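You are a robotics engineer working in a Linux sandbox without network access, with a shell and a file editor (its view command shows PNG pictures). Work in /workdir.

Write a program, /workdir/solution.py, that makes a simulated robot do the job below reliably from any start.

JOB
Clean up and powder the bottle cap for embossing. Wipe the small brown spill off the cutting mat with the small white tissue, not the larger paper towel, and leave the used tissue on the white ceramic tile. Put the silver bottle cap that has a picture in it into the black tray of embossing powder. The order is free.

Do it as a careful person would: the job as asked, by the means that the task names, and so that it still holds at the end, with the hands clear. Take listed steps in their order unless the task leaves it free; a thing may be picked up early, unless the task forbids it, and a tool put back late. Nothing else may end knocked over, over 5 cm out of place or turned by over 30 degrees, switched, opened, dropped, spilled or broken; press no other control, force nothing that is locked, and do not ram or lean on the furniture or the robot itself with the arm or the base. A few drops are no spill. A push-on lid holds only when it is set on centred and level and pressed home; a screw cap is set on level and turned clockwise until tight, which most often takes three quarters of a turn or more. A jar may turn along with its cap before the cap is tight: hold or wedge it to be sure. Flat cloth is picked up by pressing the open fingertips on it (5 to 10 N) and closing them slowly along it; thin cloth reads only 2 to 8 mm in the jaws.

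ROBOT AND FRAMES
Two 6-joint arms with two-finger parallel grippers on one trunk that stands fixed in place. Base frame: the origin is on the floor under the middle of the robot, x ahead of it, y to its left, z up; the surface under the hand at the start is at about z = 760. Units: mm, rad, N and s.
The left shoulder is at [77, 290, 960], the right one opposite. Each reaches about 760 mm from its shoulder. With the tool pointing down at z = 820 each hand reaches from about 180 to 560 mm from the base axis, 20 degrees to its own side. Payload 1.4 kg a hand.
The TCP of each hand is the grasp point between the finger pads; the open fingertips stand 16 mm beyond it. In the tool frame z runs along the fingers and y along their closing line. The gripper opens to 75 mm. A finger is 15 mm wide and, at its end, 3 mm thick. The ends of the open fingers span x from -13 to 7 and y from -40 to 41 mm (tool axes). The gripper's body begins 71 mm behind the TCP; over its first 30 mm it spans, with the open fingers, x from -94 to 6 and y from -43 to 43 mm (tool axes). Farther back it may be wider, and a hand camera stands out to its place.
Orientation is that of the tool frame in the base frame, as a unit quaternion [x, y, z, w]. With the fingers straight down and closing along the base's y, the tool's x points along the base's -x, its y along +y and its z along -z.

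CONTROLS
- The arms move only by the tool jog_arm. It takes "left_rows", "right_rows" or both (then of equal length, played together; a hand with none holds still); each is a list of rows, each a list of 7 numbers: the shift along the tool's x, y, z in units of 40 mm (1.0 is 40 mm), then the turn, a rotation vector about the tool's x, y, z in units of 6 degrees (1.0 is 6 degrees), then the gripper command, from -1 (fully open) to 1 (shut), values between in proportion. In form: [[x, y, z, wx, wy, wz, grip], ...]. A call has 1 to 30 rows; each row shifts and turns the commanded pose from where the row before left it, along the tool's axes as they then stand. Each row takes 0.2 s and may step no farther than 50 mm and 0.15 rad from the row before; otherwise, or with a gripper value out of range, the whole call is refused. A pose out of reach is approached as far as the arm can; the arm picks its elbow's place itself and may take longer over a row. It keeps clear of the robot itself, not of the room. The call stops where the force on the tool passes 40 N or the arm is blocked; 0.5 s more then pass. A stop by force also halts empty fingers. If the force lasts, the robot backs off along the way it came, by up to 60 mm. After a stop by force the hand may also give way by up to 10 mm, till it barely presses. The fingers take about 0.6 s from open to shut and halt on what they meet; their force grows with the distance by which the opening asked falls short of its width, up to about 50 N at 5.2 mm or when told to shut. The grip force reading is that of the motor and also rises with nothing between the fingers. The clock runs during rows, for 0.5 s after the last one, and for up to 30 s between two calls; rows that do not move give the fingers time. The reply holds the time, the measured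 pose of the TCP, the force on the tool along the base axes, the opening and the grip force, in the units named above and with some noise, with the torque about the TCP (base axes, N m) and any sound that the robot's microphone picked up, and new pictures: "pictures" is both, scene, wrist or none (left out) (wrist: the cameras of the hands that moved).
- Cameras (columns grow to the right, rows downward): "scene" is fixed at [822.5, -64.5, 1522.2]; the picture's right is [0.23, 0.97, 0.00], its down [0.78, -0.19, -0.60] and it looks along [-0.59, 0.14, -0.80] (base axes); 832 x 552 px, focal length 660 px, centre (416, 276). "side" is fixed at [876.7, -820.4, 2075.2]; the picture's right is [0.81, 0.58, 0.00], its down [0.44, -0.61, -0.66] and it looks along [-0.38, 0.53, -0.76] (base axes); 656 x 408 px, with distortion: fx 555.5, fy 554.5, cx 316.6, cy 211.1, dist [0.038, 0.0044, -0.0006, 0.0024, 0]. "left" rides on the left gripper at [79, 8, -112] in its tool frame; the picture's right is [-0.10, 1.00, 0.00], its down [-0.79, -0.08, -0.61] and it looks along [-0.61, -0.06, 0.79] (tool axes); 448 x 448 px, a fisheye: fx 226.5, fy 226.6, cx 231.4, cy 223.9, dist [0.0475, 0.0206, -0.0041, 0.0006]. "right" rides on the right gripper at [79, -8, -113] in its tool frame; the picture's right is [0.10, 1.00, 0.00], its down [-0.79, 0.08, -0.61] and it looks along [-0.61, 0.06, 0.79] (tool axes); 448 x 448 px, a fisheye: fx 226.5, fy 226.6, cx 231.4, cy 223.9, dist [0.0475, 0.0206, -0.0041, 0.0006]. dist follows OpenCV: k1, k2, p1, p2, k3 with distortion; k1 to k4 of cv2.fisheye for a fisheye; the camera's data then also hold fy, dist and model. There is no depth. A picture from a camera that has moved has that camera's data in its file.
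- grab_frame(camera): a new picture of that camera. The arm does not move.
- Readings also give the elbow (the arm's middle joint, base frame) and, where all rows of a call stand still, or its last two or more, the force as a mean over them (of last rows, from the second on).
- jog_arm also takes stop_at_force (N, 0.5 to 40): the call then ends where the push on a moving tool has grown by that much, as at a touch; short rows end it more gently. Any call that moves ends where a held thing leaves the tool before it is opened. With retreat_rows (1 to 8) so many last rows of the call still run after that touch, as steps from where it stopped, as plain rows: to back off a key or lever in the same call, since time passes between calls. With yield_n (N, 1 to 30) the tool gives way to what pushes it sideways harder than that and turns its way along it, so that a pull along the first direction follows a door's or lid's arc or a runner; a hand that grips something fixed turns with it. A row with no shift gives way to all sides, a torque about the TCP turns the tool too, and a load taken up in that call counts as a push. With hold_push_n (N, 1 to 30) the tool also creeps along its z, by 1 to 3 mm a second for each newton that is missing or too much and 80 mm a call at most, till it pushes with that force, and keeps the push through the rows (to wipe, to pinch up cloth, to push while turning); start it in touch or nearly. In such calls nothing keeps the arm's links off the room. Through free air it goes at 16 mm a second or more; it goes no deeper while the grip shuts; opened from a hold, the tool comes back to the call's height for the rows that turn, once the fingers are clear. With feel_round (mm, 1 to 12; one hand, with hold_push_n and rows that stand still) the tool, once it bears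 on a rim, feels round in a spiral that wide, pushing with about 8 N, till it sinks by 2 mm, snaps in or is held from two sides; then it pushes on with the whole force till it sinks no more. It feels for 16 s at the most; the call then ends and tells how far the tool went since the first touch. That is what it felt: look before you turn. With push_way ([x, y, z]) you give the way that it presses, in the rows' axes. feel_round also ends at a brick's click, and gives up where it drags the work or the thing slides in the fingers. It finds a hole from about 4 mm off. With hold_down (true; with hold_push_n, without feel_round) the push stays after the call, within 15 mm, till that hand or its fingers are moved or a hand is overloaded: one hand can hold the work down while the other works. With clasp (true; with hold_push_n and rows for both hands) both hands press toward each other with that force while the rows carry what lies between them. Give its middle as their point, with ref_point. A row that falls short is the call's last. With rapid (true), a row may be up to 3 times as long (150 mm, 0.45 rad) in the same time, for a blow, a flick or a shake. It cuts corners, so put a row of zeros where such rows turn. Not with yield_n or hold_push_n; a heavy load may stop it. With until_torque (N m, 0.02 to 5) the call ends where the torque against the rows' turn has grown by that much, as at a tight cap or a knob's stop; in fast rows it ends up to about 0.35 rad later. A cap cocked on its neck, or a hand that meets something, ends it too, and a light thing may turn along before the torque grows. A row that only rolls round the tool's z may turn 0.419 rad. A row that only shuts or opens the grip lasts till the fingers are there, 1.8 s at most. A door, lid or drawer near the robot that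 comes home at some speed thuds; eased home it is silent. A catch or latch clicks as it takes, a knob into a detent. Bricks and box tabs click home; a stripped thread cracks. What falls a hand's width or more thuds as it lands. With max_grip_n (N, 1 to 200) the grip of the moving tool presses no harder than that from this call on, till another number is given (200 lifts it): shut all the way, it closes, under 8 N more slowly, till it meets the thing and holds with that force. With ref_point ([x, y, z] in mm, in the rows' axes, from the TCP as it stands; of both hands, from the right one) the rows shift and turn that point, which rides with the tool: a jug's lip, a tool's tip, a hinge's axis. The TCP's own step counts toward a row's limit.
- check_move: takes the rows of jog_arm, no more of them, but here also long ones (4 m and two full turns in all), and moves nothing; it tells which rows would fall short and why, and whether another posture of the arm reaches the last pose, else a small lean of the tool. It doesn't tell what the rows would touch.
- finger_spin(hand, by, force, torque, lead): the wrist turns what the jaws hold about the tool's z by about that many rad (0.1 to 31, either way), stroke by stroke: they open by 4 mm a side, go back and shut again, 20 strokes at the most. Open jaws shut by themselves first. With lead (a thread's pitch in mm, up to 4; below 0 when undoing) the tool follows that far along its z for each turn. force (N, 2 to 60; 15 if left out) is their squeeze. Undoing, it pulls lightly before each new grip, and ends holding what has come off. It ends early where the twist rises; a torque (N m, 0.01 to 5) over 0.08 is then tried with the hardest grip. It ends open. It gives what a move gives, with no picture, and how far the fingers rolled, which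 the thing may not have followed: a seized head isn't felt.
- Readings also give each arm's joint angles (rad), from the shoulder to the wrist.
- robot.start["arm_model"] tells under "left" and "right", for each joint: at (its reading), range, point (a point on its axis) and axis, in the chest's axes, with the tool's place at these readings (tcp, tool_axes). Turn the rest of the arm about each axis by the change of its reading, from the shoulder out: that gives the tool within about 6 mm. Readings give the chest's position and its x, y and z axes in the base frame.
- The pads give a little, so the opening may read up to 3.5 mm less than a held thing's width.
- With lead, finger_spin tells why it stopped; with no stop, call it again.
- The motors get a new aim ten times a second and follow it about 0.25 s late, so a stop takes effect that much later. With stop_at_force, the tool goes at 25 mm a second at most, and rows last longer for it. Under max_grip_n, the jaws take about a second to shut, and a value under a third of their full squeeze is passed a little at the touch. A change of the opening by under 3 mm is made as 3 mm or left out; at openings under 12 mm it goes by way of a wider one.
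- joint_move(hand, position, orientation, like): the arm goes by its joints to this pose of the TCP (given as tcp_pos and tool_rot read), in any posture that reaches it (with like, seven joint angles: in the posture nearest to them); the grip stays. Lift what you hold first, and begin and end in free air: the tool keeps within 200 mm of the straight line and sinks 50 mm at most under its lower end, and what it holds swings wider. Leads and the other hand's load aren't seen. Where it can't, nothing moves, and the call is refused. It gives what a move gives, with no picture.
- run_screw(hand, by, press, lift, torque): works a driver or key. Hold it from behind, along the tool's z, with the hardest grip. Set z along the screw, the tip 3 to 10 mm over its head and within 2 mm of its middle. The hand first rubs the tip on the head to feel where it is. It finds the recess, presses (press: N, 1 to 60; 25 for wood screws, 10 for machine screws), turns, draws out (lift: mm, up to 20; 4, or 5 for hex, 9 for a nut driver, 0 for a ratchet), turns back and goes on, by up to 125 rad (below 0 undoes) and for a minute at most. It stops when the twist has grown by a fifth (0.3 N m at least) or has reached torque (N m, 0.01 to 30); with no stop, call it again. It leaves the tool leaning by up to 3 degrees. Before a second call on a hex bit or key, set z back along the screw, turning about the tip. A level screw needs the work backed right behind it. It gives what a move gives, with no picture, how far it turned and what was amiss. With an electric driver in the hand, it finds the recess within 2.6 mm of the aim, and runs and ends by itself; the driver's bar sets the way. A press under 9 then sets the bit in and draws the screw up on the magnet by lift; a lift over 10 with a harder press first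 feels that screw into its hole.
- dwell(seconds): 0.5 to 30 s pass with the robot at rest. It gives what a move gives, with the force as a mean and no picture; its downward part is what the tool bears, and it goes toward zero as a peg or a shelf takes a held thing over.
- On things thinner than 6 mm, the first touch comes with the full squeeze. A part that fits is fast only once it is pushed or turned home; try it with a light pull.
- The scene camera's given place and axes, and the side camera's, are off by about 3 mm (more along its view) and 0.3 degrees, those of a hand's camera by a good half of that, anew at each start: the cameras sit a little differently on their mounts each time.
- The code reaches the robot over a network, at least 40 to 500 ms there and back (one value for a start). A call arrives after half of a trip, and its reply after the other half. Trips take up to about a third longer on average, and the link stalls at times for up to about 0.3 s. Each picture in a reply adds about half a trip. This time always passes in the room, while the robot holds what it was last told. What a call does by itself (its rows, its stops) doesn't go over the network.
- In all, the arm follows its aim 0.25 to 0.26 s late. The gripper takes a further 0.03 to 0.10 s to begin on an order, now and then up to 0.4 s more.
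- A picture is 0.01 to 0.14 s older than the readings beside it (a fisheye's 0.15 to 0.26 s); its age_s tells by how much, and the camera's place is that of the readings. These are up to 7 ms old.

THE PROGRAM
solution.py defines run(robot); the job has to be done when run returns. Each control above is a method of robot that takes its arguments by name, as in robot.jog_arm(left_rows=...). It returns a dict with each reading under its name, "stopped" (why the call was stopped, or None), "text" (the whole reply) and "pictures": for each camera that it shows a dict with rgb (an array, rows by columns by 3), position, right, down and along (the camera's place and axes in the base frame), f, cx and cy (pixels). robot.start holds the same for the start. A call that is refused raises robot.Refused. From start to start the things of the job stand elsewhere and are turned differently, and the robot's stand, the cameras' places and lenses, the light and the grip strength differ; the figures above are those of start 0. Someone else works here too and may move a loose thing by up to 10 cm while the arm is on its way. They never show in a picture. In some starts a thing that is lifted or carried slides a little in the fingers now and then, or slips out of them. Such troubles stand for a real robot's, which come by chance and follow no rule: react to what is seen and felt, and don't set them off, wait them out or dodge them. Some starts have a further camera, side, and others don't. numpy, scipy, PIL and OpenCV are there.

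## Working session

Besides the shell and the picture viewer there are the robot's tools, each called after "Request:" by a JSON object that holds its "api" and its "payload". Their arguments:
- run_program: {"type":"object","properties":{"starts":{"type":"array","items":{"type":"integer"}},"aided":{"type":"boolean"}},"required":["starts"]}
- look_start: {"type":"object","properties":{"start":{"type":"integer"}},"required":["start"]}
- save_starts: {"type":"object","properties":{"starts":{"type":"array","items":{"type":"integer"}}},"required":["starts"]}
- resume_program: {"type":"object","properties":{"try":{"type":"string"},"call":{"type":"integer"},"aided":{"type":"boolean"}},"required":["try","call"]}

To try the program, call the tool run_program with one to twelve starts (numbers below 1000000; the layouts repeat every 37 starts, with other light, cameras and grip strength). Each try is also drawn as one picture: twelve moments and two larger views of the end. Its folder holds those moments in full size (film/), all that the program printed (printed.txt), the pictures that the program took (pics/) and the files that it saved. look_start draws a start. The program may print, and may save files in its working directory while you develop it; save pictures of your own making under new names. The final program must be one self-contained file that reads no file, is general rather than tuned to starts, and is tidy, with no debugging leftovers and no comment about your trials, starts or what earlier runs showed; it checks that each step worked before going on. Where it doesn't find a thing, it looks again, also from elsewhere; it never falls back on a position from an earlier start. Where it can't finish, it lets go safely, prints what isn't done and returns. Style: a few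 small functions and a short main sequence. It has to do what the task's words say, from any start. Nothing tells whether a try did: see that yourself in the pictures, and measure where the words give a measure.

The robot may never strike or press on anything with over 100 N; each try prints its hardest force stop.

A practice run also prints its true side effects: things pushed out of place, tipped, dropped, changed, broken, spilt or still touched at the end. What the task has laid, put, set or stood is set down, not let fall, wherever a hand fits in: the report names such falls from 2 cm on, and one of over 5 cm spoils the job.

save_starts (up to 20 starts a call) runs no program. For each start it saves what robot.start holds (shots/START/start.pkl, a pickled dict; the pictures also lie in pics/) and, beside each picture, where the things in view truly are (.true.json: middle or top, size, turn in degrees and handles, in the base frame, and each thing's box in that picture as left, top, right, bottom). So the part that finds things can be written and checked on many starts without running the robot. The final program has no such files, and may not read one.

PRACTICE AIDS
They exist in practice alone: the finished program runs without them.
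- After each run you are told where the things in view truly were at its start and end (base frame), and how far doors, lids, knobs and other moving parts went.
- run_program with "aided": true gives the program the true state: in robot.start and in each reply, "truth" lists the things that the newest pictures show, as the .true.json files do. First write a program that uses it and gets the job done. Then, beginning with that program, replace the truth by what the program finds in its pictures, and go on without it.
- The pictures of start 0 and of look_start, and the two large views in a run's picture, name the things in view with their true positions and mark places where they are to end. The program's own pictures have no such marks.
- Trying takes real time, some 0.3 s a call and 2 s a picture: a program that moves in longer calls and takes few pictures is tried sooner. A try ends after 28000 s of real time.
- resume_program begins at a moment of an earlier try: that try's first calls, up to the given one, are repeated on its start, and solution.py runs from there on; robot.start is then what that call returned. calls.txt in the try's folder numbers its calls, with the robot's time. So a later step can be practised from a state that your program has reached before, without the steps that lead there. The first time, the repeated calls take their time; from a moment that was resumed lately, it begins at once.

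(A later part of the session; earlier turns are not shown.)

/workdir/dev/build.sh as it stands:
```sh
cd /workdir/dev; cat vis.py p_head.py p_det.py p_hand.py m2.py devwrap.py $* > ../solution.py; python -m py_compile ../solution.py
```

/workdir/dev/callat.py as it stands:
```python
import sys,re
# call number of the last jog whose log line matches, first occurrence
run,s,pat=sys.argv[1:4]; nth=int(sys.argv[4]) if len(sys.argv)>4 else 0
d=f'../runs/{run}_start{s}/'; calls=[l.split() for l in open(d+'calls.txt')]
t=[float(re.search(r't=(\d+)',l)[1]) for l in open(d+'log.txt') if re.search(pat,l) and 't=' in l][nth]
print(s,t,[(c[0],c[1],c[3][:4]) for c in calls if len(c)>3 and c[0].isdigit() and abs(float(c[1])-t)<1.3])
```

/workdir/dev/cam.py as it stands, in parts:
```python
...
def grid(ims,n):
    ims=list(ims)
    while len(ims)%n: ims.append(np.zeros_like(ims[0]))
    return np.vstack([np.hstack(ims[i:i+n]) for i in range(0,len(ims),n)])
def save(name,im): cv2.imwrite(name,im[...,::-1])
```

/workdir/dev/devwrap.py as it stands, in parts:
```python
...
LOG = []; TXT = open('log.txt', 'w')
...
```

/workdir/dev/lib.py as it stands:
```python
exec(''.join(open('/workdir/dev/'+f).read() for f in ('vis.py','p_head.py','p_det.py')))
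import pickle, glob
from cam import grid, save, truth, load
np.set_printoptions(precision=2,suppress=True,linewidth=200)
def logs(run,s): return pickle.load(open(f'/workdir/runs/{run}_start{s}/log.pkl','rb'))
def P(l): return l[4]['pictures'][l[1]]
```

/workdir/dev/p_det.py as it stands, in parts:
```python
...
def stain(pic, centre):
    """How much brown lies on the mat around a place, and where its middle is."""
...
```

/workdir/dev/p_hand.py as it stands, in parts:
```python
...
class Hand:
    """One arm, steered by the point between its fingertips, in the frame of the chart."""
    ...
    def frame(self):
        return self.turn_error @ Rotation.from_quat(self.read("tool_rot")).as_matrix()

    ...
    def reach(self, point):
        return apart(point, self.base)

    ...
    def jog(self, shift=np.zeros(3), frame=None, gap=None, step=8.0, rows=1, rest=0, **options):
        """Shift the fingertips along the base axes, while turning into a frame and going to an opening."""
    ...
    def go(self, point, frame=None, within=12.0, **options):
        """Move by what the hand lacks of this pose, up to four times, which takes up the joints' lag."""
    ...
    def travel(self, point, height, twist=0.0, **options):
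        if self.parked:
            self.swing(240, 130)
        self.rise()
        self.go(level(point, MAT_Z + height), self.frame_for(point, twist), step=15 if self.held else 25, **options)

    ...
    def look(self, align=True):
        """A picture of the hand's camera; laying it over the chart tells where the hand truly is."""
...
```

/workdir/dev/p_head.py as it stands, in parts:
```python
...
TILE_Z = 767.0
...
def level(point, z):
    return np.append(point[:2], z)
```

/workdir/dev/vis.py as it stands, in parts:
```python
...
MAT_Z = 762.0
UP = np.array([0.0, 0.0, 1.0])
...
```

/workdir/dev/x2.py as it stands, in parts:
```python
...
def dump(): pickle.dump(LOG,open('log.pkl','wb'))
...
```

View /workdir/dev/h.png

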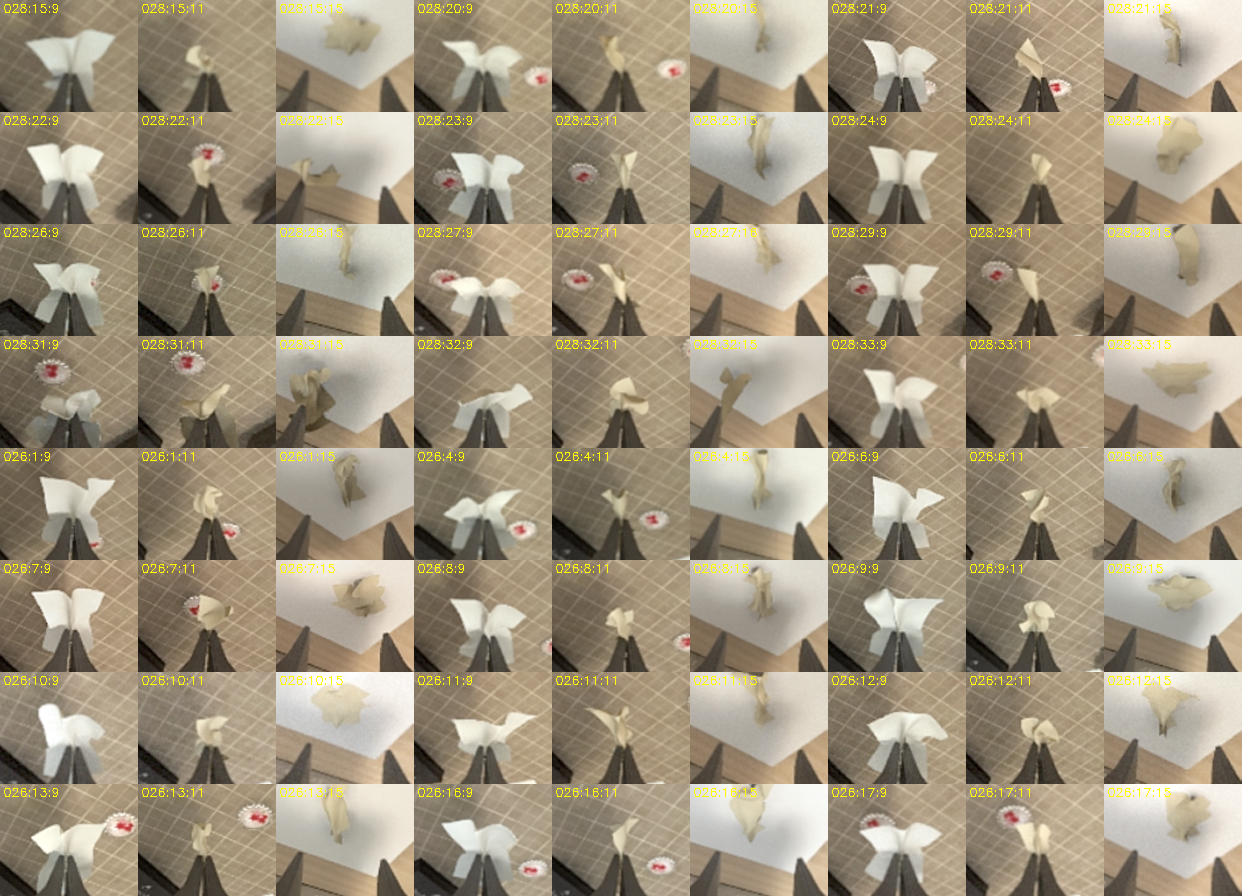

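```bash
cd /workdir/dev; for s in 22 31 32; do grep -E "wipe|set_down|pick" ../runs/028_start$s/log.txt | grep -v look | sed -n 4,30p | cut -c1-150 > /tmp/$s.txt; python callat.py 028 $s put/set_down 2; python callat.py 028 $s clean_up/wipe 0; done; cat /tmp/31.txt /tmp/32.txt
cat > xa.py <<'EOF'

def true(robot, h, name='small tissue'):
    for c in (h.name, 'scene'):
        rep = robot.grab_frame(camera=c); T = rep['truth']; T = T.get('things', T) if isinstance(T, dict) else T
        if c == h.name: LOG.append(('x', h.name, h.tip, h.frame, rep))
        for t in T:
            if t.get('name') == name and 'centre' in t: return np.array(t['centre'], float)
def finish(f):
    def run(robot):
        try: f(robot)
        finally: pickle.dump(LOG, open('log.pkl', 'wb'))
    return run
EOF
cat > x10.py <<'EOF'
@finish
def run(robot):
    h = Hand(robot, 'right'); h.gap = 1.0
    at = h.tip; frame = h.frame
    true(robot, h)
    h.jog(gap=40, rows=8, rest=2); true(robot, h); h.go(at + 40 * UP, frame); print('z', true(robot, h))
EOF
sh build.sh xa.py x10.py
```

```text
22 138.0 [('61', '136.9', 'jog_'), ('62', '137.9', 'jog_'), ('63', '138.7', 'jog_'), ('64', '138.8', 'grab')]
22 84.0 [('42', '84.4', 'jog_'), ('43', '84.5', 'grab')]
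31 140.0 [('61', '139.8', 'jog_'), ('62', '140.8', 'jog_'), ('63', '140.9', 'grab')]
31 86.0 [('42', '86.3', 'jog_'), ('43', '86.3', 'grab')]
32 146.0 [('62', '145.0', 'jog_'), ('63', '146.0', 'jog_'), ('64', '146.9', 'jog_'), ('65', '147.0', 'grab')]
32 91.0 [('42', '90.8', 'jog_'), ('43', '90.9', 'grab'), ('44', '92.2', 'jog_')]
    r clean_up/pick       t=71 at [561.3 -87.8 779.1] [23.  20.2  0. ] off [ 0.1  0.6 -0.9] F [1.4 0.6 1.7] gap 24.0 0.1 
    r clean_up/pick       t=72 at [561.5 -87.6 770.7] [23.  20.5 -0. ] off [0.3 0.7 1.7] F [6.5 2.1 1.8] gap 24.0 0.0 
    r pick/press          t=74 at [559.5 -88.5 761.7] [22.9 21.6 -0. ] off - F [5.1 2.7 5.9] gap 24.0 0.0 
    r pick/press          t=75 at [559.4 -88.5 761.3] [22.9 22.3 -0.1] off - F [0.8 0.3 7.7] gap 24.0 0.1 
    r clean_up/pick       t=78 at [562.6 -87.5 762.5] [23.1 23.3 -0.1] off - F [-0.6 -0.8  6.5] gap 1.4 52.1 
    r clean_up/pick       t=80 at [551.1 -92.1 764.6] [23.1 20.2 -0.1] off - F [-1.7 -1.3 -0.1] gap 1.4 52.0 
    r pick/rise           t=82 at [548.6 -94.7 829.9] [23.1 18.9 -0. ] off [ -2.6  -2.6 -12.1] F [ 6.   3.4 -2.4] gap 1.4 52.3 
    r clean_up/wipe       t=86 at [448.  -65.9 792.7] [30.9 19.9  0.2] off [-0.6  1.4  0.7] F [ 5.1  2.3 -1.5] gap 1.4 52.1 
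    r clean_up/wipe       t=88 at [451.7 -63.3 784.9] [31.  21.5  0.1] off [ 3.1  4.  10.9] F [2.6 0.4 1.8] gap 1.4 52.1 
    r clean_up/wipe       t=89 at [447.1 -67.1 774.2] [31.  19.7 -0.1] off [-1.5  0.2  0.2] F [ 0.8 -0.3  1.2] gap 1.4 52.0 
    r clean_up/wipe       t=89 at [447.6 -67.5 767.7] [31.  19.6 -0.2] off [-1.  -0.2  0.7] F [-5.  -3.7  1. ] gap 1.4 52.1 
    r clean_up/wipe       t=102 at [438.2 -46.3 765.6] [31.1 20.3  0.2] off [ 2.5 -0.4 -1.4] F [ 3.3  3.2 -0.8] gap 1.4 52.2 
    r clean_up/wipe       t=105 at [460.1 -88.6 762.8] [30.7 20.  -0.2] off [-1.3  0.1 -4.2] F [-2.8 -1.2 -1.5] gap 1.4 52.1 
    r clean_up/wipe       t=108 at [434.1 -49.1 762.8] [31.1 19.5 -0. ] off [-1.6 -3.2 -4.2] F [-2.  -1.7 -0.5] gap 1.4 52.2 
    r clean_up/wipe       t=111 at [458.6 -88.4 765.7] [30.8 19.3 -0.3] off [-2.8  0.4 -1.3] F [-0.4  0.8 -2.2] gap 1.4 51.8 
    r clean_up/wipe       t=113 at [451.4 -67.8 768.1] [31.  20.1  0.2] off [ 2.8 -0.5  1.1] F [ 4.5  1.5 -0.6] gap 1.4 51.7 
    r put/set_down        t=137 at [ 295.5 -151.2  818.6] [32.  20.1 -0.2] off [-0.5  0.2  1.6] F [0.7 1.  0.5] gap 1.4 51.6 
    r put/set_down        t=139 at [ 297.9 -150.   794.3] [32.1 20.7 -0.2] off [1.9 1.4 2.3] F [0.  0.6 2. ] gap 1.4 51.8 
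    r put/set_down        t=140 at [ 296.  -151.5  777.4] [32.2 20.1 -0. ] off [ 0.  -0.1  0.4] F [0.3 0.9 1.7] gap 1.4 51.8 
    r put/set_down        t=141 at [ 295.6 -152.1  767.2] [32.3 20.  -0. ] off [-0.4 -0.7 -1.8] F [-3.7 -1.2  1.1] gap 1.4 52.1 
    r put/set_down        t=144 at [ 294.8 -151.6  767.2] [33. 20.  0.] off - F [-0.9 -0.3  1.5] gap 39.8 0.0 
    r put/set_down        t=146 at [ 292.6 -154.3  806.5] [32.5 18.8  0.2] off [-3.4 -2.9 -5.5] F [ 1.5  1.6 -2.3] gap 39.8 0.2 
    l pick/travel         t=565 at [529.1 -35.8 847.5] [-35.8  28.6   0.5] off [-1.9  0.2  5.5] F [ 3.7 -2.3  1.3] gap 46.0 0.0 
    l powder_ca/pick      t=566 at [529.5 -37.8 823.4] [-35.9  27.6   0.2] off [-1.5 -1.8  1.4] F [-12.2   9.2  -0.5] gap 46.0 0.2 
    l powder_ca/pick      t=568 at [530.8 -37.3 792.9] [-36.   27.5   0.4] off [-0.2 -0.3 -3.1] F [ 2.1 -1.7  1. ] gap 46.0 0.1 
    l powder_ca/pick      t=569 at [532.6 -38.4 784.2] [-35.7  28.2  -0.2] off [ 1.6 -1.4  4.2] F [ 6.7 -5.2  0.3] gap 46.0 0.1 
    l powder_ca/pick      t=570 at [530.6 -37.1 769.9] [-35.6  27.8  -0.4] off [-0.4 -0.1  0.9] F [ 5.3 -2.4  0.9] gap 46.0 0.2 
    r clean_up/pick       t=74 at [569.4 -39.2 786.5] [27.2 26.2  0. ] off [1.7 3.6 6.5] F [7.5 3.6 0.6] gap 24.0 0.1 
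    r clean_up/pick       t=75 at [566.2 -43.1 769.3] [27.1 25.2  0.2] off [-1.5 -0.3  0.3] F [-4.1 -2.   1.6] gap 24.0 0.0 
    r pick/press          t=77 at [565.8 -42.7 762.6] [27.1 26.5  0.2] off - F [5.3 2.8 7.7] gap 24.0 0.0 
    r pick/press          t=78 at [566.  -42.8 762.5] [27.1 27.3  0.1] off - F [2.8 1.3 7.3] gap 24.0 0.1 
    r clean_up/pick       t=82 at [568.5 -39.6 763.8] [27.3 28.5  0.5] off - F [3.3 2.1 6.3] gap 1.4 54.0 
    r clean_up/pick       t=84 at [557.6 -45.3 765.7] [27.3 25.3  0.3] off - F [ 2.6  1.5 -1.4] gap 1.4 54.3 
    r pick/rise           t=86 at [554.4 -47.1 829.5] [27.2 23.7  0.4] off [ -3.2  -1.8 -12.5] F [-3.9 -1.5 -2.4] gap 1.4 54.6 
    r clean_up/wipe       t=91 at [447.8 -26.4 790.9] [35.2 19.5 -0.3] off [-2.6 -3.5 -1.1] F [ 7.   4.2 -1.2] gap 1.4 54.0 
    r clean_up/wipe       t=92 at [455.2 -19.5 788.4] [35.4 21.5 -0.1] off [ 4.9  3.5 14.4] F [-3.2 -2.6  2.2] gap 1.4 53.8 
    r clean_up/wipe       t=93 at [450.3 -22.6 775. ] [35.5 20.  -0.1] off [-0.1  0.3  1. ] F [2.  0.5 1.3] gap 1.4 54.3 
    r clean_up/wipe       t=94 at [451.7 -21.8 770.2] [35.4 20.2 -0.2] off [1.4 1.2 3.2] F [-2.3 -2.5  2.3] gap 1.4 54.1 
    r clean_up/wipe       t=95 at [450.4 -22.  768.3] [35.4 20.   0.2] off [0.1 0.9 1.3] F [0.1 0.6 2.3] gap 1.4 53.5 
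    r clean_up/wipe       t=108 at [435.2  -4.2 764.7] [35.5 19.9  0.6] off [-0.7 -1.7 -2.3] F [-1.9 -2.6  0.7] gap 1.4 53.8 
    r clean_up/wipe       t=111 at [462.3 -41.4 764.6] [35.  19.8 -0.5] off [-2.5  1.9 -2.4] F [-2.1 -0.3  1.5] gap 1.4 53.9 
    r clean_up/wipe       t=114 at [437.3  -4.4 766.3] [35.6 20.   0.1] off [ 1.4 -1.8 -0.7] F [ 0.2 -0.1  0.4] gap 1.4 53.9 
    r clean_up/wipe       t=117 at [462.6 -42.5 764.7] [35.2 19.7 -0.1] off [-2.2  0.9 -2.3] F [-3.7 -1.2  1.6] gap 1.4 54.3 
    r clean_up/wipe       t=118 at [451.5 -25.8 765.5] [35.4 19.8  0.2] off [ 1.1 -2.8 -1.5] F [-0.8 -1.7 -0.5] gap 1.4 54.2 
    r put/set_down        t=144 at [ 301.7 -102.8  821.2] [38.9 20.8 -0.1] off [2.2 1.2 4.2] F [4.  1.  1.3] gap 1.4 53.8 
    r put/set_down        t=145 at [ 299.1 -103.7  792.5] [39.3 20.2 -0.2] off [-0.4  0.3  0.5] F [-1.4 -2.   1.7] gap 1.4 53.6 
    r put/set_down        t=146 at [ 299.6 -103.6  776.9] [39.2 20.1 -0. ] off [ 0.1  0.4 -0.1] F [1.3 0.8 2.5] gap 1.4 54.1 
    r put/set_down        t=147 at [ 299.7 -102.9  768.7] [39.3 20.1 -0.1] off [ 0.2  1.1 -0.3] F [-1.5 -0.9  3.7] gap 1.4 54.0 
    r put/set_down        t=150 at [ 298.9 -102.8  768.2] [39.9 19.9  0.1] off - F [0.1 0.6 0.7] gap 39.8 0.1 
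    r put/set_down        t=152 at [ 295.4 -107.5  804.4] [39.5 18.8  0.2] off [-4.1 -3.5 -7.6] F [-0.7 -1.3 -3.2] gap 39.8 0.0 
    r put/set_down        t=153 at [ 298.3 -105.5  810.3] [39.2 19.8  0.1] off [-1.2 -1.5 -1.7] F [ 0.3 -0.6 -1.2] gap 39.8 0.0 
    l pick/travel         t=596 at [458.8  60.4 845.2] [-31.5  20.5   0.5] off [1.8 1.4 3.2] F [-3.2  1.7  0.6] gap 43.9 0.1 
    l powder_ca/pick      t=597 at [459.3  58.9 825.6] [-31.6  20.2   0.4] off [ 2.3 -0.1  3.6] F [ 2.  -1.2  1.9] gap 43.9 0.2 
    l powder_ca/pick      t=599 at [457.2  58.8 795.6] [-31.7  19.9  -0.3] off [-0.8 -0.2 -0.4] F [ 0.2 -1.   2.2] gap 43.9 0.1 
```

Request:
{"api": "resume_program", "payload": {"try": "028_start22", "call": 62, "aided": true}}

```text
start 22: the program ran to its end; ended at 143 s after 5 calls; force stops 0; side effects: wipe is still touched; picture: runs/032_start22/film.png
truly, at the start (base frame, mm): small tissue middle [565.0, -139.0, 763.0], its own corners [[529.0, -129.0, 762.0], [546.0, -171.0, 762.0], [601.0, -149.0, 762.0], [585.0, -107.0, 762.0]], 100% lying open; ceramic tile top [300.0, -200.0, 767.0], turned -93.0 degrees; picture bottle cap middle [544.0, -73.0, 764.0], turned -123.0 degrees; powder tray middle [510.0, 82.0, 783.0], turned -90.0 degrees; ceramic tile middle [300.0, -200.0, 763.0], turned -90.0 degrees; circle punch middle [583.0, -293.0, 787.0], turned 78.0 degrees; punch lever middle [588.0, -322.0, 797.0], turned to -0.0 degrees (shut 0.0, open 14.0); ink pad lid middle [662.0, -98.0, 775.0], turned 59.0 degrees; blank bottle cap middle [637.0, -322.0, 776.0], turned -90.0 degrees; embossing ink pad middle [662.0, -98.0, 768.0], turned 59.0 degrees
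truly, at the end (base frame, mm): small tissue middle [302.0, -221.0, 804.0], its own corners [[294.0, -229.0, 806.0], [303.0, -235.0, 810.0], [312.0, -214.0, 795.0], [299.0, -213.0, 793.0]], 16% lying open; ceramic tile top [300.0, -200.0, 767.0], turned -93.0 degrees; picture bottle cap middle [544.0, -73.0, 764.0], turned -123.0 degrees; powder tray middle [510.0, 82.0, 783.0], turned -90.0 degrees; ceramic tile middle [300.0, -200.0, 763.0], turned -90.0 degrees; circle punch middle [583.0, -293.0, 787.0], turned 78.0 degrees; punch lever middle [588.0, -322.0, 797.0], turned to -0.0 degrees (shut 0.0, open 14.0); tweezers middle [478.0, -508.0, 764.0], turned 0.0 degrees; blank bottle cap middle [637.0, -322.0, 776.0], turned -90.0 degrees; tweezers leaf middle [480.0, -514.0, 764.0], turned to -0.0 degrees (shut 0.0, open 5.0); ink pad lid middle [662.0, -98.0, 775.0], turned 59.0 degrees; embossing ink pad middle [662.0, -98.0, 768.0], turned 59.0 degrees; wooden block middle [670.0, -336.0, 768.0], turned -12.0 degrees; cutting mat middle [701.0, -100.0, 761.0], turned -90.0 degrees; lighter safety switch middle [728.0, -173.0, 772.0], slid to 0.0 (shut 0.0, open 5.0)
truly, parts that move: punch lever turns from 0 (shut) to 14 (open) degrees: -0 at the start, -0 to -0 on the way, -0 at the end; lighter safety switch slides from 0 (shut) to 5 (open) mm: 0 at the start, 0 to 0 on the way, 0 at the end; lighter trigger slides from 0 (shut) to 8 (open) mm: -0 at the start, -0 to -0 on the way, -0 at the end; tweezers leaf turns from 0 (shut) to 5 (open) degrees: -0 at the start, -0 to -0 on the way, -0 at the end
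z [ 302. -221.  804.]
```

Request:
{"api": "resume_program", "payload": {"try": "028_start31", "call": 61, "aided": true}}

```text
start 31: the program ran to its end; ended at 149 s after 5 calls; force stops 0; side effects: wipe is still touched; picture: runs/033_start31/film.png
truly, at the start (base frame, mm): small tissue middle [565.0, -89.0, 763.0], its own corners [[529.0, -79.0, 762.0], [546.0, -121.0, 762.0], [601.0, -99.0, 762.0], [585.0, -57.0, 762.0]], 100% lying open; ceramic tile top [300.0, -150.0, 767.0], turned -93.0 degrees; picture bottle cap middle [532.0, -38.0, 764.0], turned -117.0 degrees; powder tray middle [514.0, 139.0, 783.0], turned -3.0 degrees; ceramic tile middle [300.0, -150.0, 763.0], turned -90.0 degrees; punch lever middle [588.0, -272.0, 797.0], turned to -0.0 degrees (shut 0.0, open 14.0); circle punch middle [583.0, -243.0, 787.0], turned 78.0 degrees; tweezers middle [478.0, -458.0, 764.0], turned 0.0 degrees; blank bottle cap middle [637.0, -272.0, 776.0], turned -90.0 degrees; tweezers leaf middle [480.0, -464.0, 764.0], turned to -0.0 degrees (shut 0.0, open 5.0); ink pad lid middle [662.0, -48.0, 775.0], turned 59.0 degrees; embossing ink pad middle [662.0, -48.0, 768.0], turned 59.0 degrees
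truly, at the end (base frame, mm): small tissue middle [307.0, -169.0, 811.0], its own corners [[290.0, -171.0, 802.0], [298.0, -187.0, 821.0], [317.0, -178.0, 819.0], [299.0, -149.0, 807.0]], 29% lying open; ceramic tile top [300.0, -150.0, 767.0], turned -93.0 degrees; picture bottle cap middle [532.0, -38.0, 764.0], turned -117.0 degrees; powder tray middle [514.0, 139.0, 783.0], turned -3.0 degrees; ceramic tile middle [300.0, -150.0, 763.0], turned -90.0 degrees; circle punch middle [583.0, -243.0, 787.0], turned 78.0 degrees; punch lever middle [588.0, -272.0, 797.0], turned to -0.0 degrees (shut 0.0, open 14.0); tweezers middle [478.0, -458.0, 764.0], turned 0.0 degrees; tweezers leaf middle [480.0, -464.0, 764.0], turned to -0.0 degrees (shut 0.0, open 5.0); blank bottle cap middle [637.0, -272.0, 776.0], turned -90.0 degrees; ink pad lid middle [662.0, -48.0, 775.0], turned 59.0 degrees; embossing ink pad middle [662.0, -48.0, 768.0], turned 59.0 degrees; wooden block middle [670.0, -286.0, 768.0], turned -12.0 degrees; cutting mat middle [701.0, -50.0, 761.0], turned -90.0 degrees; lighter safety switch middle [728.0, -123.0, 772.0], slid to 0.0 (shut 0.0, open 5.0)
truly, parts that move: punch lever turns from 0 (shut) to 14 (open) degrees: -0 at the start, -0 to -0 on the way, -0 at the end; tweezers leaf turns from 0 (shut) to 5 (open) degrees: -0 at the start, -0 to -0 on the way, -0 at the end; lighter safety switch slides from 0 (shut) to 5 (open) mm: 0 at the start, 0 to 0 on the way, 0 at the end; lighter trigger slides from 0 (shut) to 8 (open) mm: -0 at the start, -0 to -0 on the way, -0 at the end
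z [ 307. -169.  811.]
```

Request:
{"api": "resume_program", "payload": {"try": "028_start32", "call": 63, "aided": true}}

```text
start 32: the program ran to its end; ended at 151 s after 5 calls; force stops 0; side effects: none; picture: runs/034_start32/film.png
truly, at the start (base frame, mm): small tissue middle [565.0, -39.0, 763.0], its own corners [[529.0, -29.0, 762.0], [546.0, -71.0, 762.0], [601.0, -49.0, 762.0], [585.0, -7.0, 762.0]], 100% lying open; ceramic tile top [300.0, -100.0, 767.0], turned -93.0 degrees; picture bottle cap middle [457.0, 64.0, 764.0], turned 23.0 degrees; powder tray middle [490.0, 258.0, 783.0], turned 86.0 degrees; ceramic tile middle [300.0, -100.0, 763.0], turned -90.0 degrees; punch lever middle [588.0, -222.0, 797.0], turned to -0.0 degrees (shut 0.0, open 14.0); circle punch middle [583.0, -193.0, 787.0], turned 78.0 degrees
truly, at the end (base frame, mm): small tissue middle [292.0, -94.0, 770.0], its own corners [[276.0, -80.0, 767.0], [279.0, -100.0, 770.0], [304.0, -104.0, 770.0], [308.0, -88.0, 767.0]], 30% lying open; ceramic tile top [300.0, -100.0, 767.0], turned -93.0 degrees; picture bottle cap middle [457.0, 64.0, 764.0], turned 23.0 degrees; powder tray middle [490.0, 258.0, 783.0], turned 86.0 degrees; ceramic tile middle [300.0, -100.0, 763.0], turned -90.0 degrees; circle punch middle [583.0, -193.0, 787.0], turned 78.0 degrees; punch lever middle [588.0, -222.0, 797.0], turned to -0.0 degrees (shut 0.0, open 14.0); tweezers middle [478.0, -408.0, 764.0], turned 0.0 degrees; blank bottle cap middle [637.0, -222.0, 776.0], turned -90.0 degrees; tweezers leaf middle [480.0, -414.0, 764.0], turned to -0.0 degrees (shut 0.0, open 5.0); ink pad lid middle [662.0, 2.0, 775.0], turned 59.0 degrees; embossing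 ink pad middle [662.0, 2.0, 768.0], turned 59.0 degrees; wooden block middle [670.0, -236.0, 768.0], turned -12.0 degrees; cutting mat middle [701.0, 0.0, 761.0], turned -90.0 degrees; lighter safety switch middle [728.0, -73.0, 772.0], slid to 0.0 (shut 0.0, open 5.0)
truly, parts that move: punch lever turns from 0 (shut) to 14 (open) degrees: -0 at the start, -0 to -0 on the way, -0 at the end; lighter safety switch slides from 0 (shut) to 5 (open) mm: 0 at the start, 0 to 0 on the way, 0 at the end; lighter trigger slides from 0 (shut) to 8 (open) mm: -0 at the start, -0 to -0 on the way, -0 at the end; tweezers leaf turns from 0 (shut) to 5 (open) degrees: -0 at the start, -0 to -0 on the way, -0 at the end
z [292. -94. 770.]
```

```bash
cd /workdir/dev; sed -n 44,56p ../runs/028_start31/calls.txt | tr '\n' '|'
cat > x10.py <<'EOF'
@finish
def run(robot):
    h = Hand(robot, 'right'); h.gap = 1.0
    at = h.tip; frame = h.frame
    true(robot, h); h.go(at + 10 * UP, frame, 4)
    h.jog(gap=40, rows=8, rest=2); true(robot, h); h.go(at + 50 * UP, frame); print('z', true(robot, h))
EOF
sh build.sh xa.py x10.py
```

```text
44 87.6 s jog_arm|45 88.6 s jog_arm|46 89.3 s jog_arm|47 99.9 s dwell|48 101.9 s jog_arm|49 105.1 s jog_arm|50 108.3 s jog_arm|51 111.4 s jog_arm|52 113.2 s jog_arm|53 128.7 s dwell|54 130.9 s jog_arm|55 132.2 s jog_arm|56 132.3 s grab_frame|
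```

Request:
{"api": "resume_program", "payload": {"try": "028_start22", "call": 48, "aided": true}}

```text
start 22: the program ran to its end; ended at 106 s after 8 calls; force stops 0; side effects: wipe was laid on the spill, not wiped over it; picture: runs/035_start22/film.png
truly, at the start (base frame, mm): small tissue middle [565.0, -139.0, 763.0], its own corners [[529.0, -129.0, 762.0], [546.0, -171.0, 762.0], [601.0, -149.0, 762.0], [585.0, -107.0, 762.0]], 100% lying open; ceramic tile top [300.0, -200.0, 767.0], turned -93.0 degrees; picture bottle cap middle [544.0, -73.0, 764.0], turned -123.0 degrees; powder tray middle [510.0, 82.0, 783.0], turned -90.0 degrees; ceramic tile middle [300.0, -200.0, 763.0], turned -90.0 degrees; circle punch middle [583.0, -293.0, 787.0], turned 78.0 degrees; punch lever middle [588.0, -322.0, 797.0], turned to -0.0 degrees (shut 0.0, open 14.0); ink pad lid middle [662.0, -98.0, 775.0], turned 59.0 degrees; blank bottle cap middle [637.0, -322.0, 776.0], turned -90.0 degrees; embossing ink pad middle [662.0, -98.0, 768.0], turned 59.0 degrees
truly, at the end (base frame, mm): small tissue middle [451.0, -118.0, 768.0], its own corners [[422.0, -115.0, 762.0], [440.0, -144.0, 762.0], [480.0, -111.0, 762.0], [467.0, -95.0, 762.0]], 53% lying open; ceramic tile top [300.0, -200.0, 767.0], turned -93.0 degrees; picture bottle cap middle [544.0, -73.0, 764.0], turned -123.0 degrees; powder tray middle [510.0, 82.0, 783.0], turned -90.0 degrees; ceramic tile middle [300.0, -200.0, 763.0], turned -90.0 degrees; circle punch middle [583.0, -293.0, 787.0], turned 78.0 degrees; ink pad lid middle [662.0, -98.0, 775.0], turned 59.0 degrees; embossing ink pad middle [662.0, -98.0, 768.0], turned 59.0 degrees; punch lever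 middle [588.0, -322.0, 797.0], turned to -0.0 degrees (shut 0.0, open 14.0); cutting mat middle [701.0, -100.0, 761.0], turned -90.0 degrees; blank bottle cap middle [637.0, -322.0, 776.0], turned -90.0 degrees; lighter safety switch middle [728.0, -173.0, 772.0], slid to 0.0 (shut 0.0, open 5.0); wooden block middle [670.0, -336.0, 768.0], turned -12.0 degrees; utility lighter middle [802.0, -178.0, 772.0], turned -90.0 degrees; lighter trigger middle [773.0, -184.0, 773.0], slid to -0.0 (shut 0.0, open 8.0); paper towel middle [779.0, -130.0, 762.0], its own corners [[796.0, -50.0, 762.0], [704.0, -164.0, 762.0], [761.0, -210.0, 762.0], [853.0, -96.0, 762.0]], 100% lying open
truly, parts that move: punch lever turns from 0 (shut) to 14 (open) degrees: -0 at the start, -0 to -0 on the way, -0 at the end; lighter safety switch slides from 0 (shut) to 5 (open) mm: 0 at the start, 0 to 0 on the way, 0 at the end; lighter trigger slides from 0 (shut) to 8 (open) mm: -0 at the start, -0 to -0 on the way, -0 at the end
z [ 451. -118.  768.]
```

Request:
{"api": "resume_program", "payload": {"try": "028_start31", "call": 47, "aided": true}}

```text
start 31: the program ran to its end; ended at 107 s after 8 calls; force stops 0; side effects: wipe was laid on the spill, not wiped over it; picture: runs/036_start31/film.png
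truly, at the start (base frame, mm): small tissue middle [565.0, -89.0, 763.0], its own corners [[529.0, -79.0, 762.0], [546.0, -121.0, 762.0], [601.0, -99.0, 762.0], [585.0, -57.0, 762.0]], 100% lying open; ceramic tile top [300.0, -150.0, 767.0], turned -93.0 degrees; picture bottle cap middle [532.0, -38.0, 764.0], turned -117.0 degrees; powder tray middle [514.0, 139.0, 783.0], turned -3.0 degrees; ceramic tile middle [300.0, -150.0, 763.0], turned -90.0 degrees; punch lever middle [588.0, -272.0, 797.0], turned to -0.0 degrees (shut 0.0, open 14.0); circle punch middle [583.0, -243.0, 787.0], turned 78.0 degrees; tweezers middle [478.0, -458.0, 764.0], turned 0.0 degrees; blank bottle cap middle [637.0, -272.0, 776.0], turned -90.0 degrees; tweezers leaf middle [480.0, -464.0, 764.0], turned to -0.0 degrees (shut 0.0, open 5.0); ink pad lid middle [662.0, -48.0, 775.0], turned 59.0 degrees; embossing ink pad middle [662.0, -48.0, 768.0], turned 59.0 degrees
truly, at the end (base frame, mm): small tissue middle [446.0, -64.0, 768.0], its own corners [[421.0, -69.0, 771.0], [441.0, -88.0, 774.0], [471.0, -73.0, 774.0], [443.0, -44.0, 785.0]], 50% lying open; ceramic tile top [300.0, -150.0, 767.0], turned -93.0 degrees; picture bottle cap middle [532.0, -38.0, 764.0], turned -117.0 degrees; powder tray middle [514.0, 139.0, 783.0], turned -3.0 degrees; ceramic tile middle [300.0, -150.0, 763.0], turned -90.0 degrees; circle punch middle [583.0, -243.0, 787.0], turned 78.0 degrees; ink pad lid middle [662.0, -48.0, 775.0], turned 59.0 degrees; embossing ink pad middle [662.0, -48.0, 768.0], turned 59.0 degrees; punch lever middle [588.0, -272.0, 797.0], turned to -0.0 degrees (shut 0.0, open 14.0); cutting mat middle [701.0, -50.0, 761.0], turned -90.0 degrees; blank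 bottle cap middle [637.0, -272.0, 776.0], turned -90.0 degrees; lighter safety switch middle [728.0, -123.0, 772.0], slid to 0.0 (shut 0.0, open 5.0); wooden block middle [670.0, -286.0, 768.0], turned -12.0 degrees; utility lighter middle [802.0, -128.0, 772.0], turned -90.0 degrees; lighter trigger middle [773.0, -134.0, 773.0], slid to -0.0 (shut 0.0, open 8.0); paper towel middle [779.0, -80.0, 762.0], its own corners [[796.0, 0.0, 762.0], [704.0, -114.0, 762.0], [761.0, -160.0, 762.0], [853.0, -46.0, 762.0]], 100% lying open
truly, parts that move: punch lever turns from 0 (shut) to 14 (open) degrees: -0 at the start, -0 to -0 on the way, -0 at the end; tweezers leaf turns from 0 (shut) to 5 (open) degrees: -0 at the start, -0 to -0 on the way, -0 at the end; lighter safety switch slides from 0 (shut) to 5 (open) mm: 0 at the start, 0 to 0 on the way, 0 at the end; lighter trigger slides from 0 (shut) to 8 (open) mm: -0 at the start, -0 to -0 on the way, -0 at the end
z [446. -64. 768.]
```

```bash
cd /workdir/dev; cat > x10.py <<'EOF'
@finish
def run(robot):
    h = Hand(robot, 'right'); h.gap = 1.0
    at = h.tip + 4 * UP; frame = h.frame
    for aside in (25, -25, 25, -25, 0):
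        h.go(at + aside * frame[:, 1], frame, 6, step=4)
    robot.dwell(seconds=15)
    spill = SimpleNamespace(at=level(at, MAT_Z)); h.travel(spill.at + 30 * (spill.at - h.base) / h.reach(spill.at), 85)
    print(stain(h.look(False), spill.at))
    at = np.array([300, at[1] - 80, TILE_Z]); h.travel(at, 80); frame = h.frame
    for height, within in ((50, 10), (25, 8), (12, 4)): h.go(at + height * UP, frame, within)
    h.jog(gap=40, rows=8, rest=2); true(robot, h); h.go(at + 50 * UP, frame); print('z', true(robot, h))
EOF
sh build.sh xa.py x10.py
```

```text
(no output)
```

Request:
{"api": "resume_program", "payload": {"try": "028_start22", "call": 48, "aided": true}}

```text
start 22: the program ran to its end; ended at 141 s after 17 calls; force stops 0; side effects: none; picture: runs/037_start22/film.png
truly, at the start (base frame, mm): small tissue middle [565.0, -139.0, 763.0], its own corners [[529.0, -129.0, 762.0], [546.0, -171.0, 762.0], [601.0, -149.0, 762.0], [585.0, -107.0, 762.0]], 100% lying open; ceramic tile top [300.0, -200.0, 767.0], turned -93.0 degrees; picture bottle cap middle [544.0, -73.0, 764.0], turned -123.0 degrees; powder tray middle [510.0, 82.0, 783.0], turned -90.0 degrees; ceramic tile middle [300.0, -200.0, 763.0], turned -90.0 degrees; circle punch middle [583.0, -293.0, 787.0], turned 78.0 degrees; punch lever middle [588.0, -322.0, 797.0], turned to -0.0 degrees (shut 0.0, open 14.0); ink pad lid middle [662.0, -98.0, 775.0], turned 59.0 degrees; blank bottle cap middle [637.0, -322.0, 776.0], turned -90.0 degrees; embossing ink pad middle [662.0, -98.0, 768.0], turned 59.0 degrees
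truly, at the end (base frame, mm): small tissue middle [302.0, -201.0, 771.0], its own corners [[275.0, -207.0, 767.0], [296.0, -210.0, 767.0], [326.0, -193.0, 767.0], [312.0, -189.0, 767.0]], 27% lying open; ceramic tile top [300.0, -200.0, 767.0], turned -93.0 degrees; picture bottle cap middle [544.0, -73.0, 764.0], turned -123.0 degrees; powder tray middle [510.0, 82.0, 783.0], turned -90.0 degrees; ceramic tile middle [300.0, -200.0, 763.0], turned -90.0 degrees; circle punch middle [583.0, -293.0, 787.0], turned 78.0 degrees; punch lever middle [588.0, -322.0, 797.0], turned to -0.0 degrees (shut 0.0, open 14.0); tweezers middle [478.0, -508.0, 764.0], turned 0.0 degrees; blank bottle cap middle [637.0, -322.0, 776.0], turned -90.0 degrees; tweezers leaf middle [480.0, -514.0, 764.0], turned to -0.0 degrees (shut 0.0, open 5.0); ink pad lid middle [662.0, -98.0, 775.0], turned 59.0 degrees; embossing ink pad middle [662.0, -98.0, 768.0], turned 59.0 degrees; wooden block middle [670.0, -336.0, 768.0], turned -12.0 degrees; cutting mat middle [701.0, -100.0, 761.0], turned -90.0 degrees; lighter safety switch middle [728.0, -173.0, 772.0], slid to 0.0 (shut 0.0, open 5.0)
truly, parts that move: punch lever turns from 0 (shut) to 14 (open) degrees: -0 at the start, -0 to -0 on the way, -0 at the end; lighter safety switch slides from 0 (shut) to 5 (open) mm: 0 at the start, 0 to 0 on the way, 0 at the end; lighter trigger slides from 0 (shut) to 8 (open) mm: -0 at the start, -0 to -0 on the way, -0 at the end; tweezers leaf turns from 0 (shut) to 5 (open) degrees: -0 at the start, -0 to -0 on the way, -0 at the end
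(np.float64(187.26354211489328), array([ 454.3, -118.9,  762. ]))
z [ 302. -201.  771.]
```

Request:
{"api": "resume_program", "payload": {"try": "028_start31", "call": 47, "aided": true}}

```text
start 31: the program ran to its end; ended at 143 s after 18 calls; force stops 0; side effects: none; picture: runs/038_start31/film.png
truly, at the start (base frame, mm): small tissue middle [565.0, -89.0, 763.0], its own corners [[529.0, -79.0, 762.0], [546.0, -121.0, 762.0], [601.0, -99.0, 762.0], [585.0, -57.0, 762.0]], 100% lying open; ceramic tile top [300.0, -150.0, 767.0], turned -93.0 degrees; picture bottle cap middle [532.0, -38.0, 764.0], turned -117.0 degrees; powder tray middle [514.0, 139.0, 783.0], turned -3.0 degrees; ceramic tile middle [300.0, -150.0, 763.0], turned -90.0 degrees; punch lever middle [588.0, -272.0, 797.0], turned to -0.0 degrees (shut 0.0, open 14.0); circle punch middle [583.0, -243.0, 787.0], turned 78.0 degrees; tweezers middle [478.0, -458.0, 764.0], turned 0.0 degrees; blank bottle cap middle [637.0, -272.0, 776.0], turned -90.0 degrees; tweezers leaf middle [480.0, -464.0, 764.0], turned to -0.0 degrees (shut 0.0, open 5.0); ink pad lid middle [662.0, -48.0, 775.0], turned 59.0 degrees; embossing ink pad middle [662.0, -48.0, 768.0], turned 59.0 degrees
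truly, at the end (base frame, mm): small tissue middle [300.0, -146.0, 773.0], its own corners [[276.0, -147.0, 778.0], [292.0, -168.0, 779.0], [322.0, -158.0, 780.0], [300.0, -123.0, 789.0]], 49% lying open; ceramic tile top [300.0, -150.0, 767.0], turned -93.0 degrees; picture bottle cap middle [532.0, -38.0, 764.0], turned -117.0 degrees; powder tray middle [514.0, 139.0, 783.0], turned -3.0 degrees; ceramic tile middle [300.0, -150.0, 763.0], turned -90.0 degrees; circle punch middle [583.0, -243.0, 787.0], turned 78.0 degrees; punch lever middle [588.0, -272.0, 797.0], turned to -0.0 degrees (shut 0.0, open 14.0); tweezers middle [478.0, -458.0, 764.0], turned 0.0 degrees; blank bottle cap middle [637.0, -272.0, 776.0], turned -90.0 degrees; tweezers leaf middle [480.0, -464.0, 764.0], turned to -0.0 degrees (shut 0.0, open 5.0); ink pad lid middle [662.0, -48.0, 775.0], turned 59.0 degrees; embossing ink pad middle [662.0, -48.0, 768.0], turned 59.0 degrees; wooden block middle [670.0, -286.0, 768.0], turned -12.0 degrees; cutting mat middle [701.0, -50.0, 761.0], turned -90.0 degrees; lighter safety switch middle [728.0, -123.0, 772.0], slid to 0.0 (shut 0.0, open 5.0)
truly, parts that move: punch lever turns from 0 (shut) to 14 (open) degrees: -0 at the start, -0 to -0 on the way, -0 at the end; tweezers leaf turns from 0 (shut) to 5 (open) degrees: -0 at the start, -0 to -0 on the way, -0 at the end; lighter safety switch slides from 0 (shut) to 5 (open) mm: 0 at the start, 0 to 0 on the way, 0 at the end; lighter trigger slides from 0 (shut) to 8 (open) mm: -0 at the start, -0 to -0 on the way, -0 at the end
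(np.float64(594.4054411918121), array([452.4, -61.2, 762. ]))
z [ 300. -146.  773.]
```

```bash
cd /workdir/dev; ls; grep -l hold_push ../runs/*/solution.py | sed 's/.*runs.//; s/_start.*//' | uniq | tr '\n' ' '; grep RES ../runs/028_start31/log.txt; cat z.py; python - <<'EOF'
from lib import *
ims=[]
for run,s,at in (('037',22,(448,-119)),('038',31,(448,-67))):
    L=logs(run,s)
    for l in L: 
        im=P(l)['rgb'][20:296,16:432].copy(); ims.append(im)
save('h.png',grid(ims,3))
EOF
```

```text
build.sh
callat.py
cam.py
det.py
devwrap.py
e1.py
e10.py
e11.py
e2.py
e3.py
e4.py
e5.py
e6.py
e7.py
e8.py
e9.py
ev.sh
full.py
grips.py
h.png
h2.png
kin.py
lib.py
m.py
m0.png
m1.py
m12.png
m16.png
m2.py
m4.png
m8.png
old
p_det.py
p_det_old.py
p_hand.py
p_hand_old.py
p_head.py
reg0.py
show.py
t1.py
t2.py
t3.py
t4.py
t5.py
t6.py
t7.py
tab.py
tdet.py
tdet0.py
tlock.py
top_a.png
top_b.png
tops.py
treg.py
ttile.py
twad.py
twad2.py
vis.py
wad.py
x10.py
x2.py
x3.py
x4.py
x5.py
x6.py
x6b.py
x7.py
x7b.py
x8.py
x9.py
xa.py
xlib.py
z.py
z0.png
zt.py
zt2.py
004 RES 11 192 714 0.269 [-0.3  3.3  0. ]
from vis import *
from cam import grid,save,truth
import pickle,glob,sys
ims=[]
for a in sys.argv[2:]:
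    s,ks=a.split(':')
    L=pickle.load(open(f'../runs/{sys.argv[1]}_start{s}/log.pkl','rb'))
    T=truth(int(s)%37)
    c=np.array(T['small tissue']['centre'][:2])+[-113,22]
    for k in ks.split(','):
        tag,n,p,R,r=L[int(k)-1]
        pts=plane(c,55); pts=cv2.resize(pts,None,fx=2.5,fy=2.5)
        im=top_view(r['pictures'][n],pts)
        im=np.clip(im*1.3,0,255).astype(np.uint8)
        cv2.putText(im,f'{s}:{k} {tag}',(3,18),0,0.5,(255,255,0),1); ims.append(im)
save('h.png',grid(ims,4))
```

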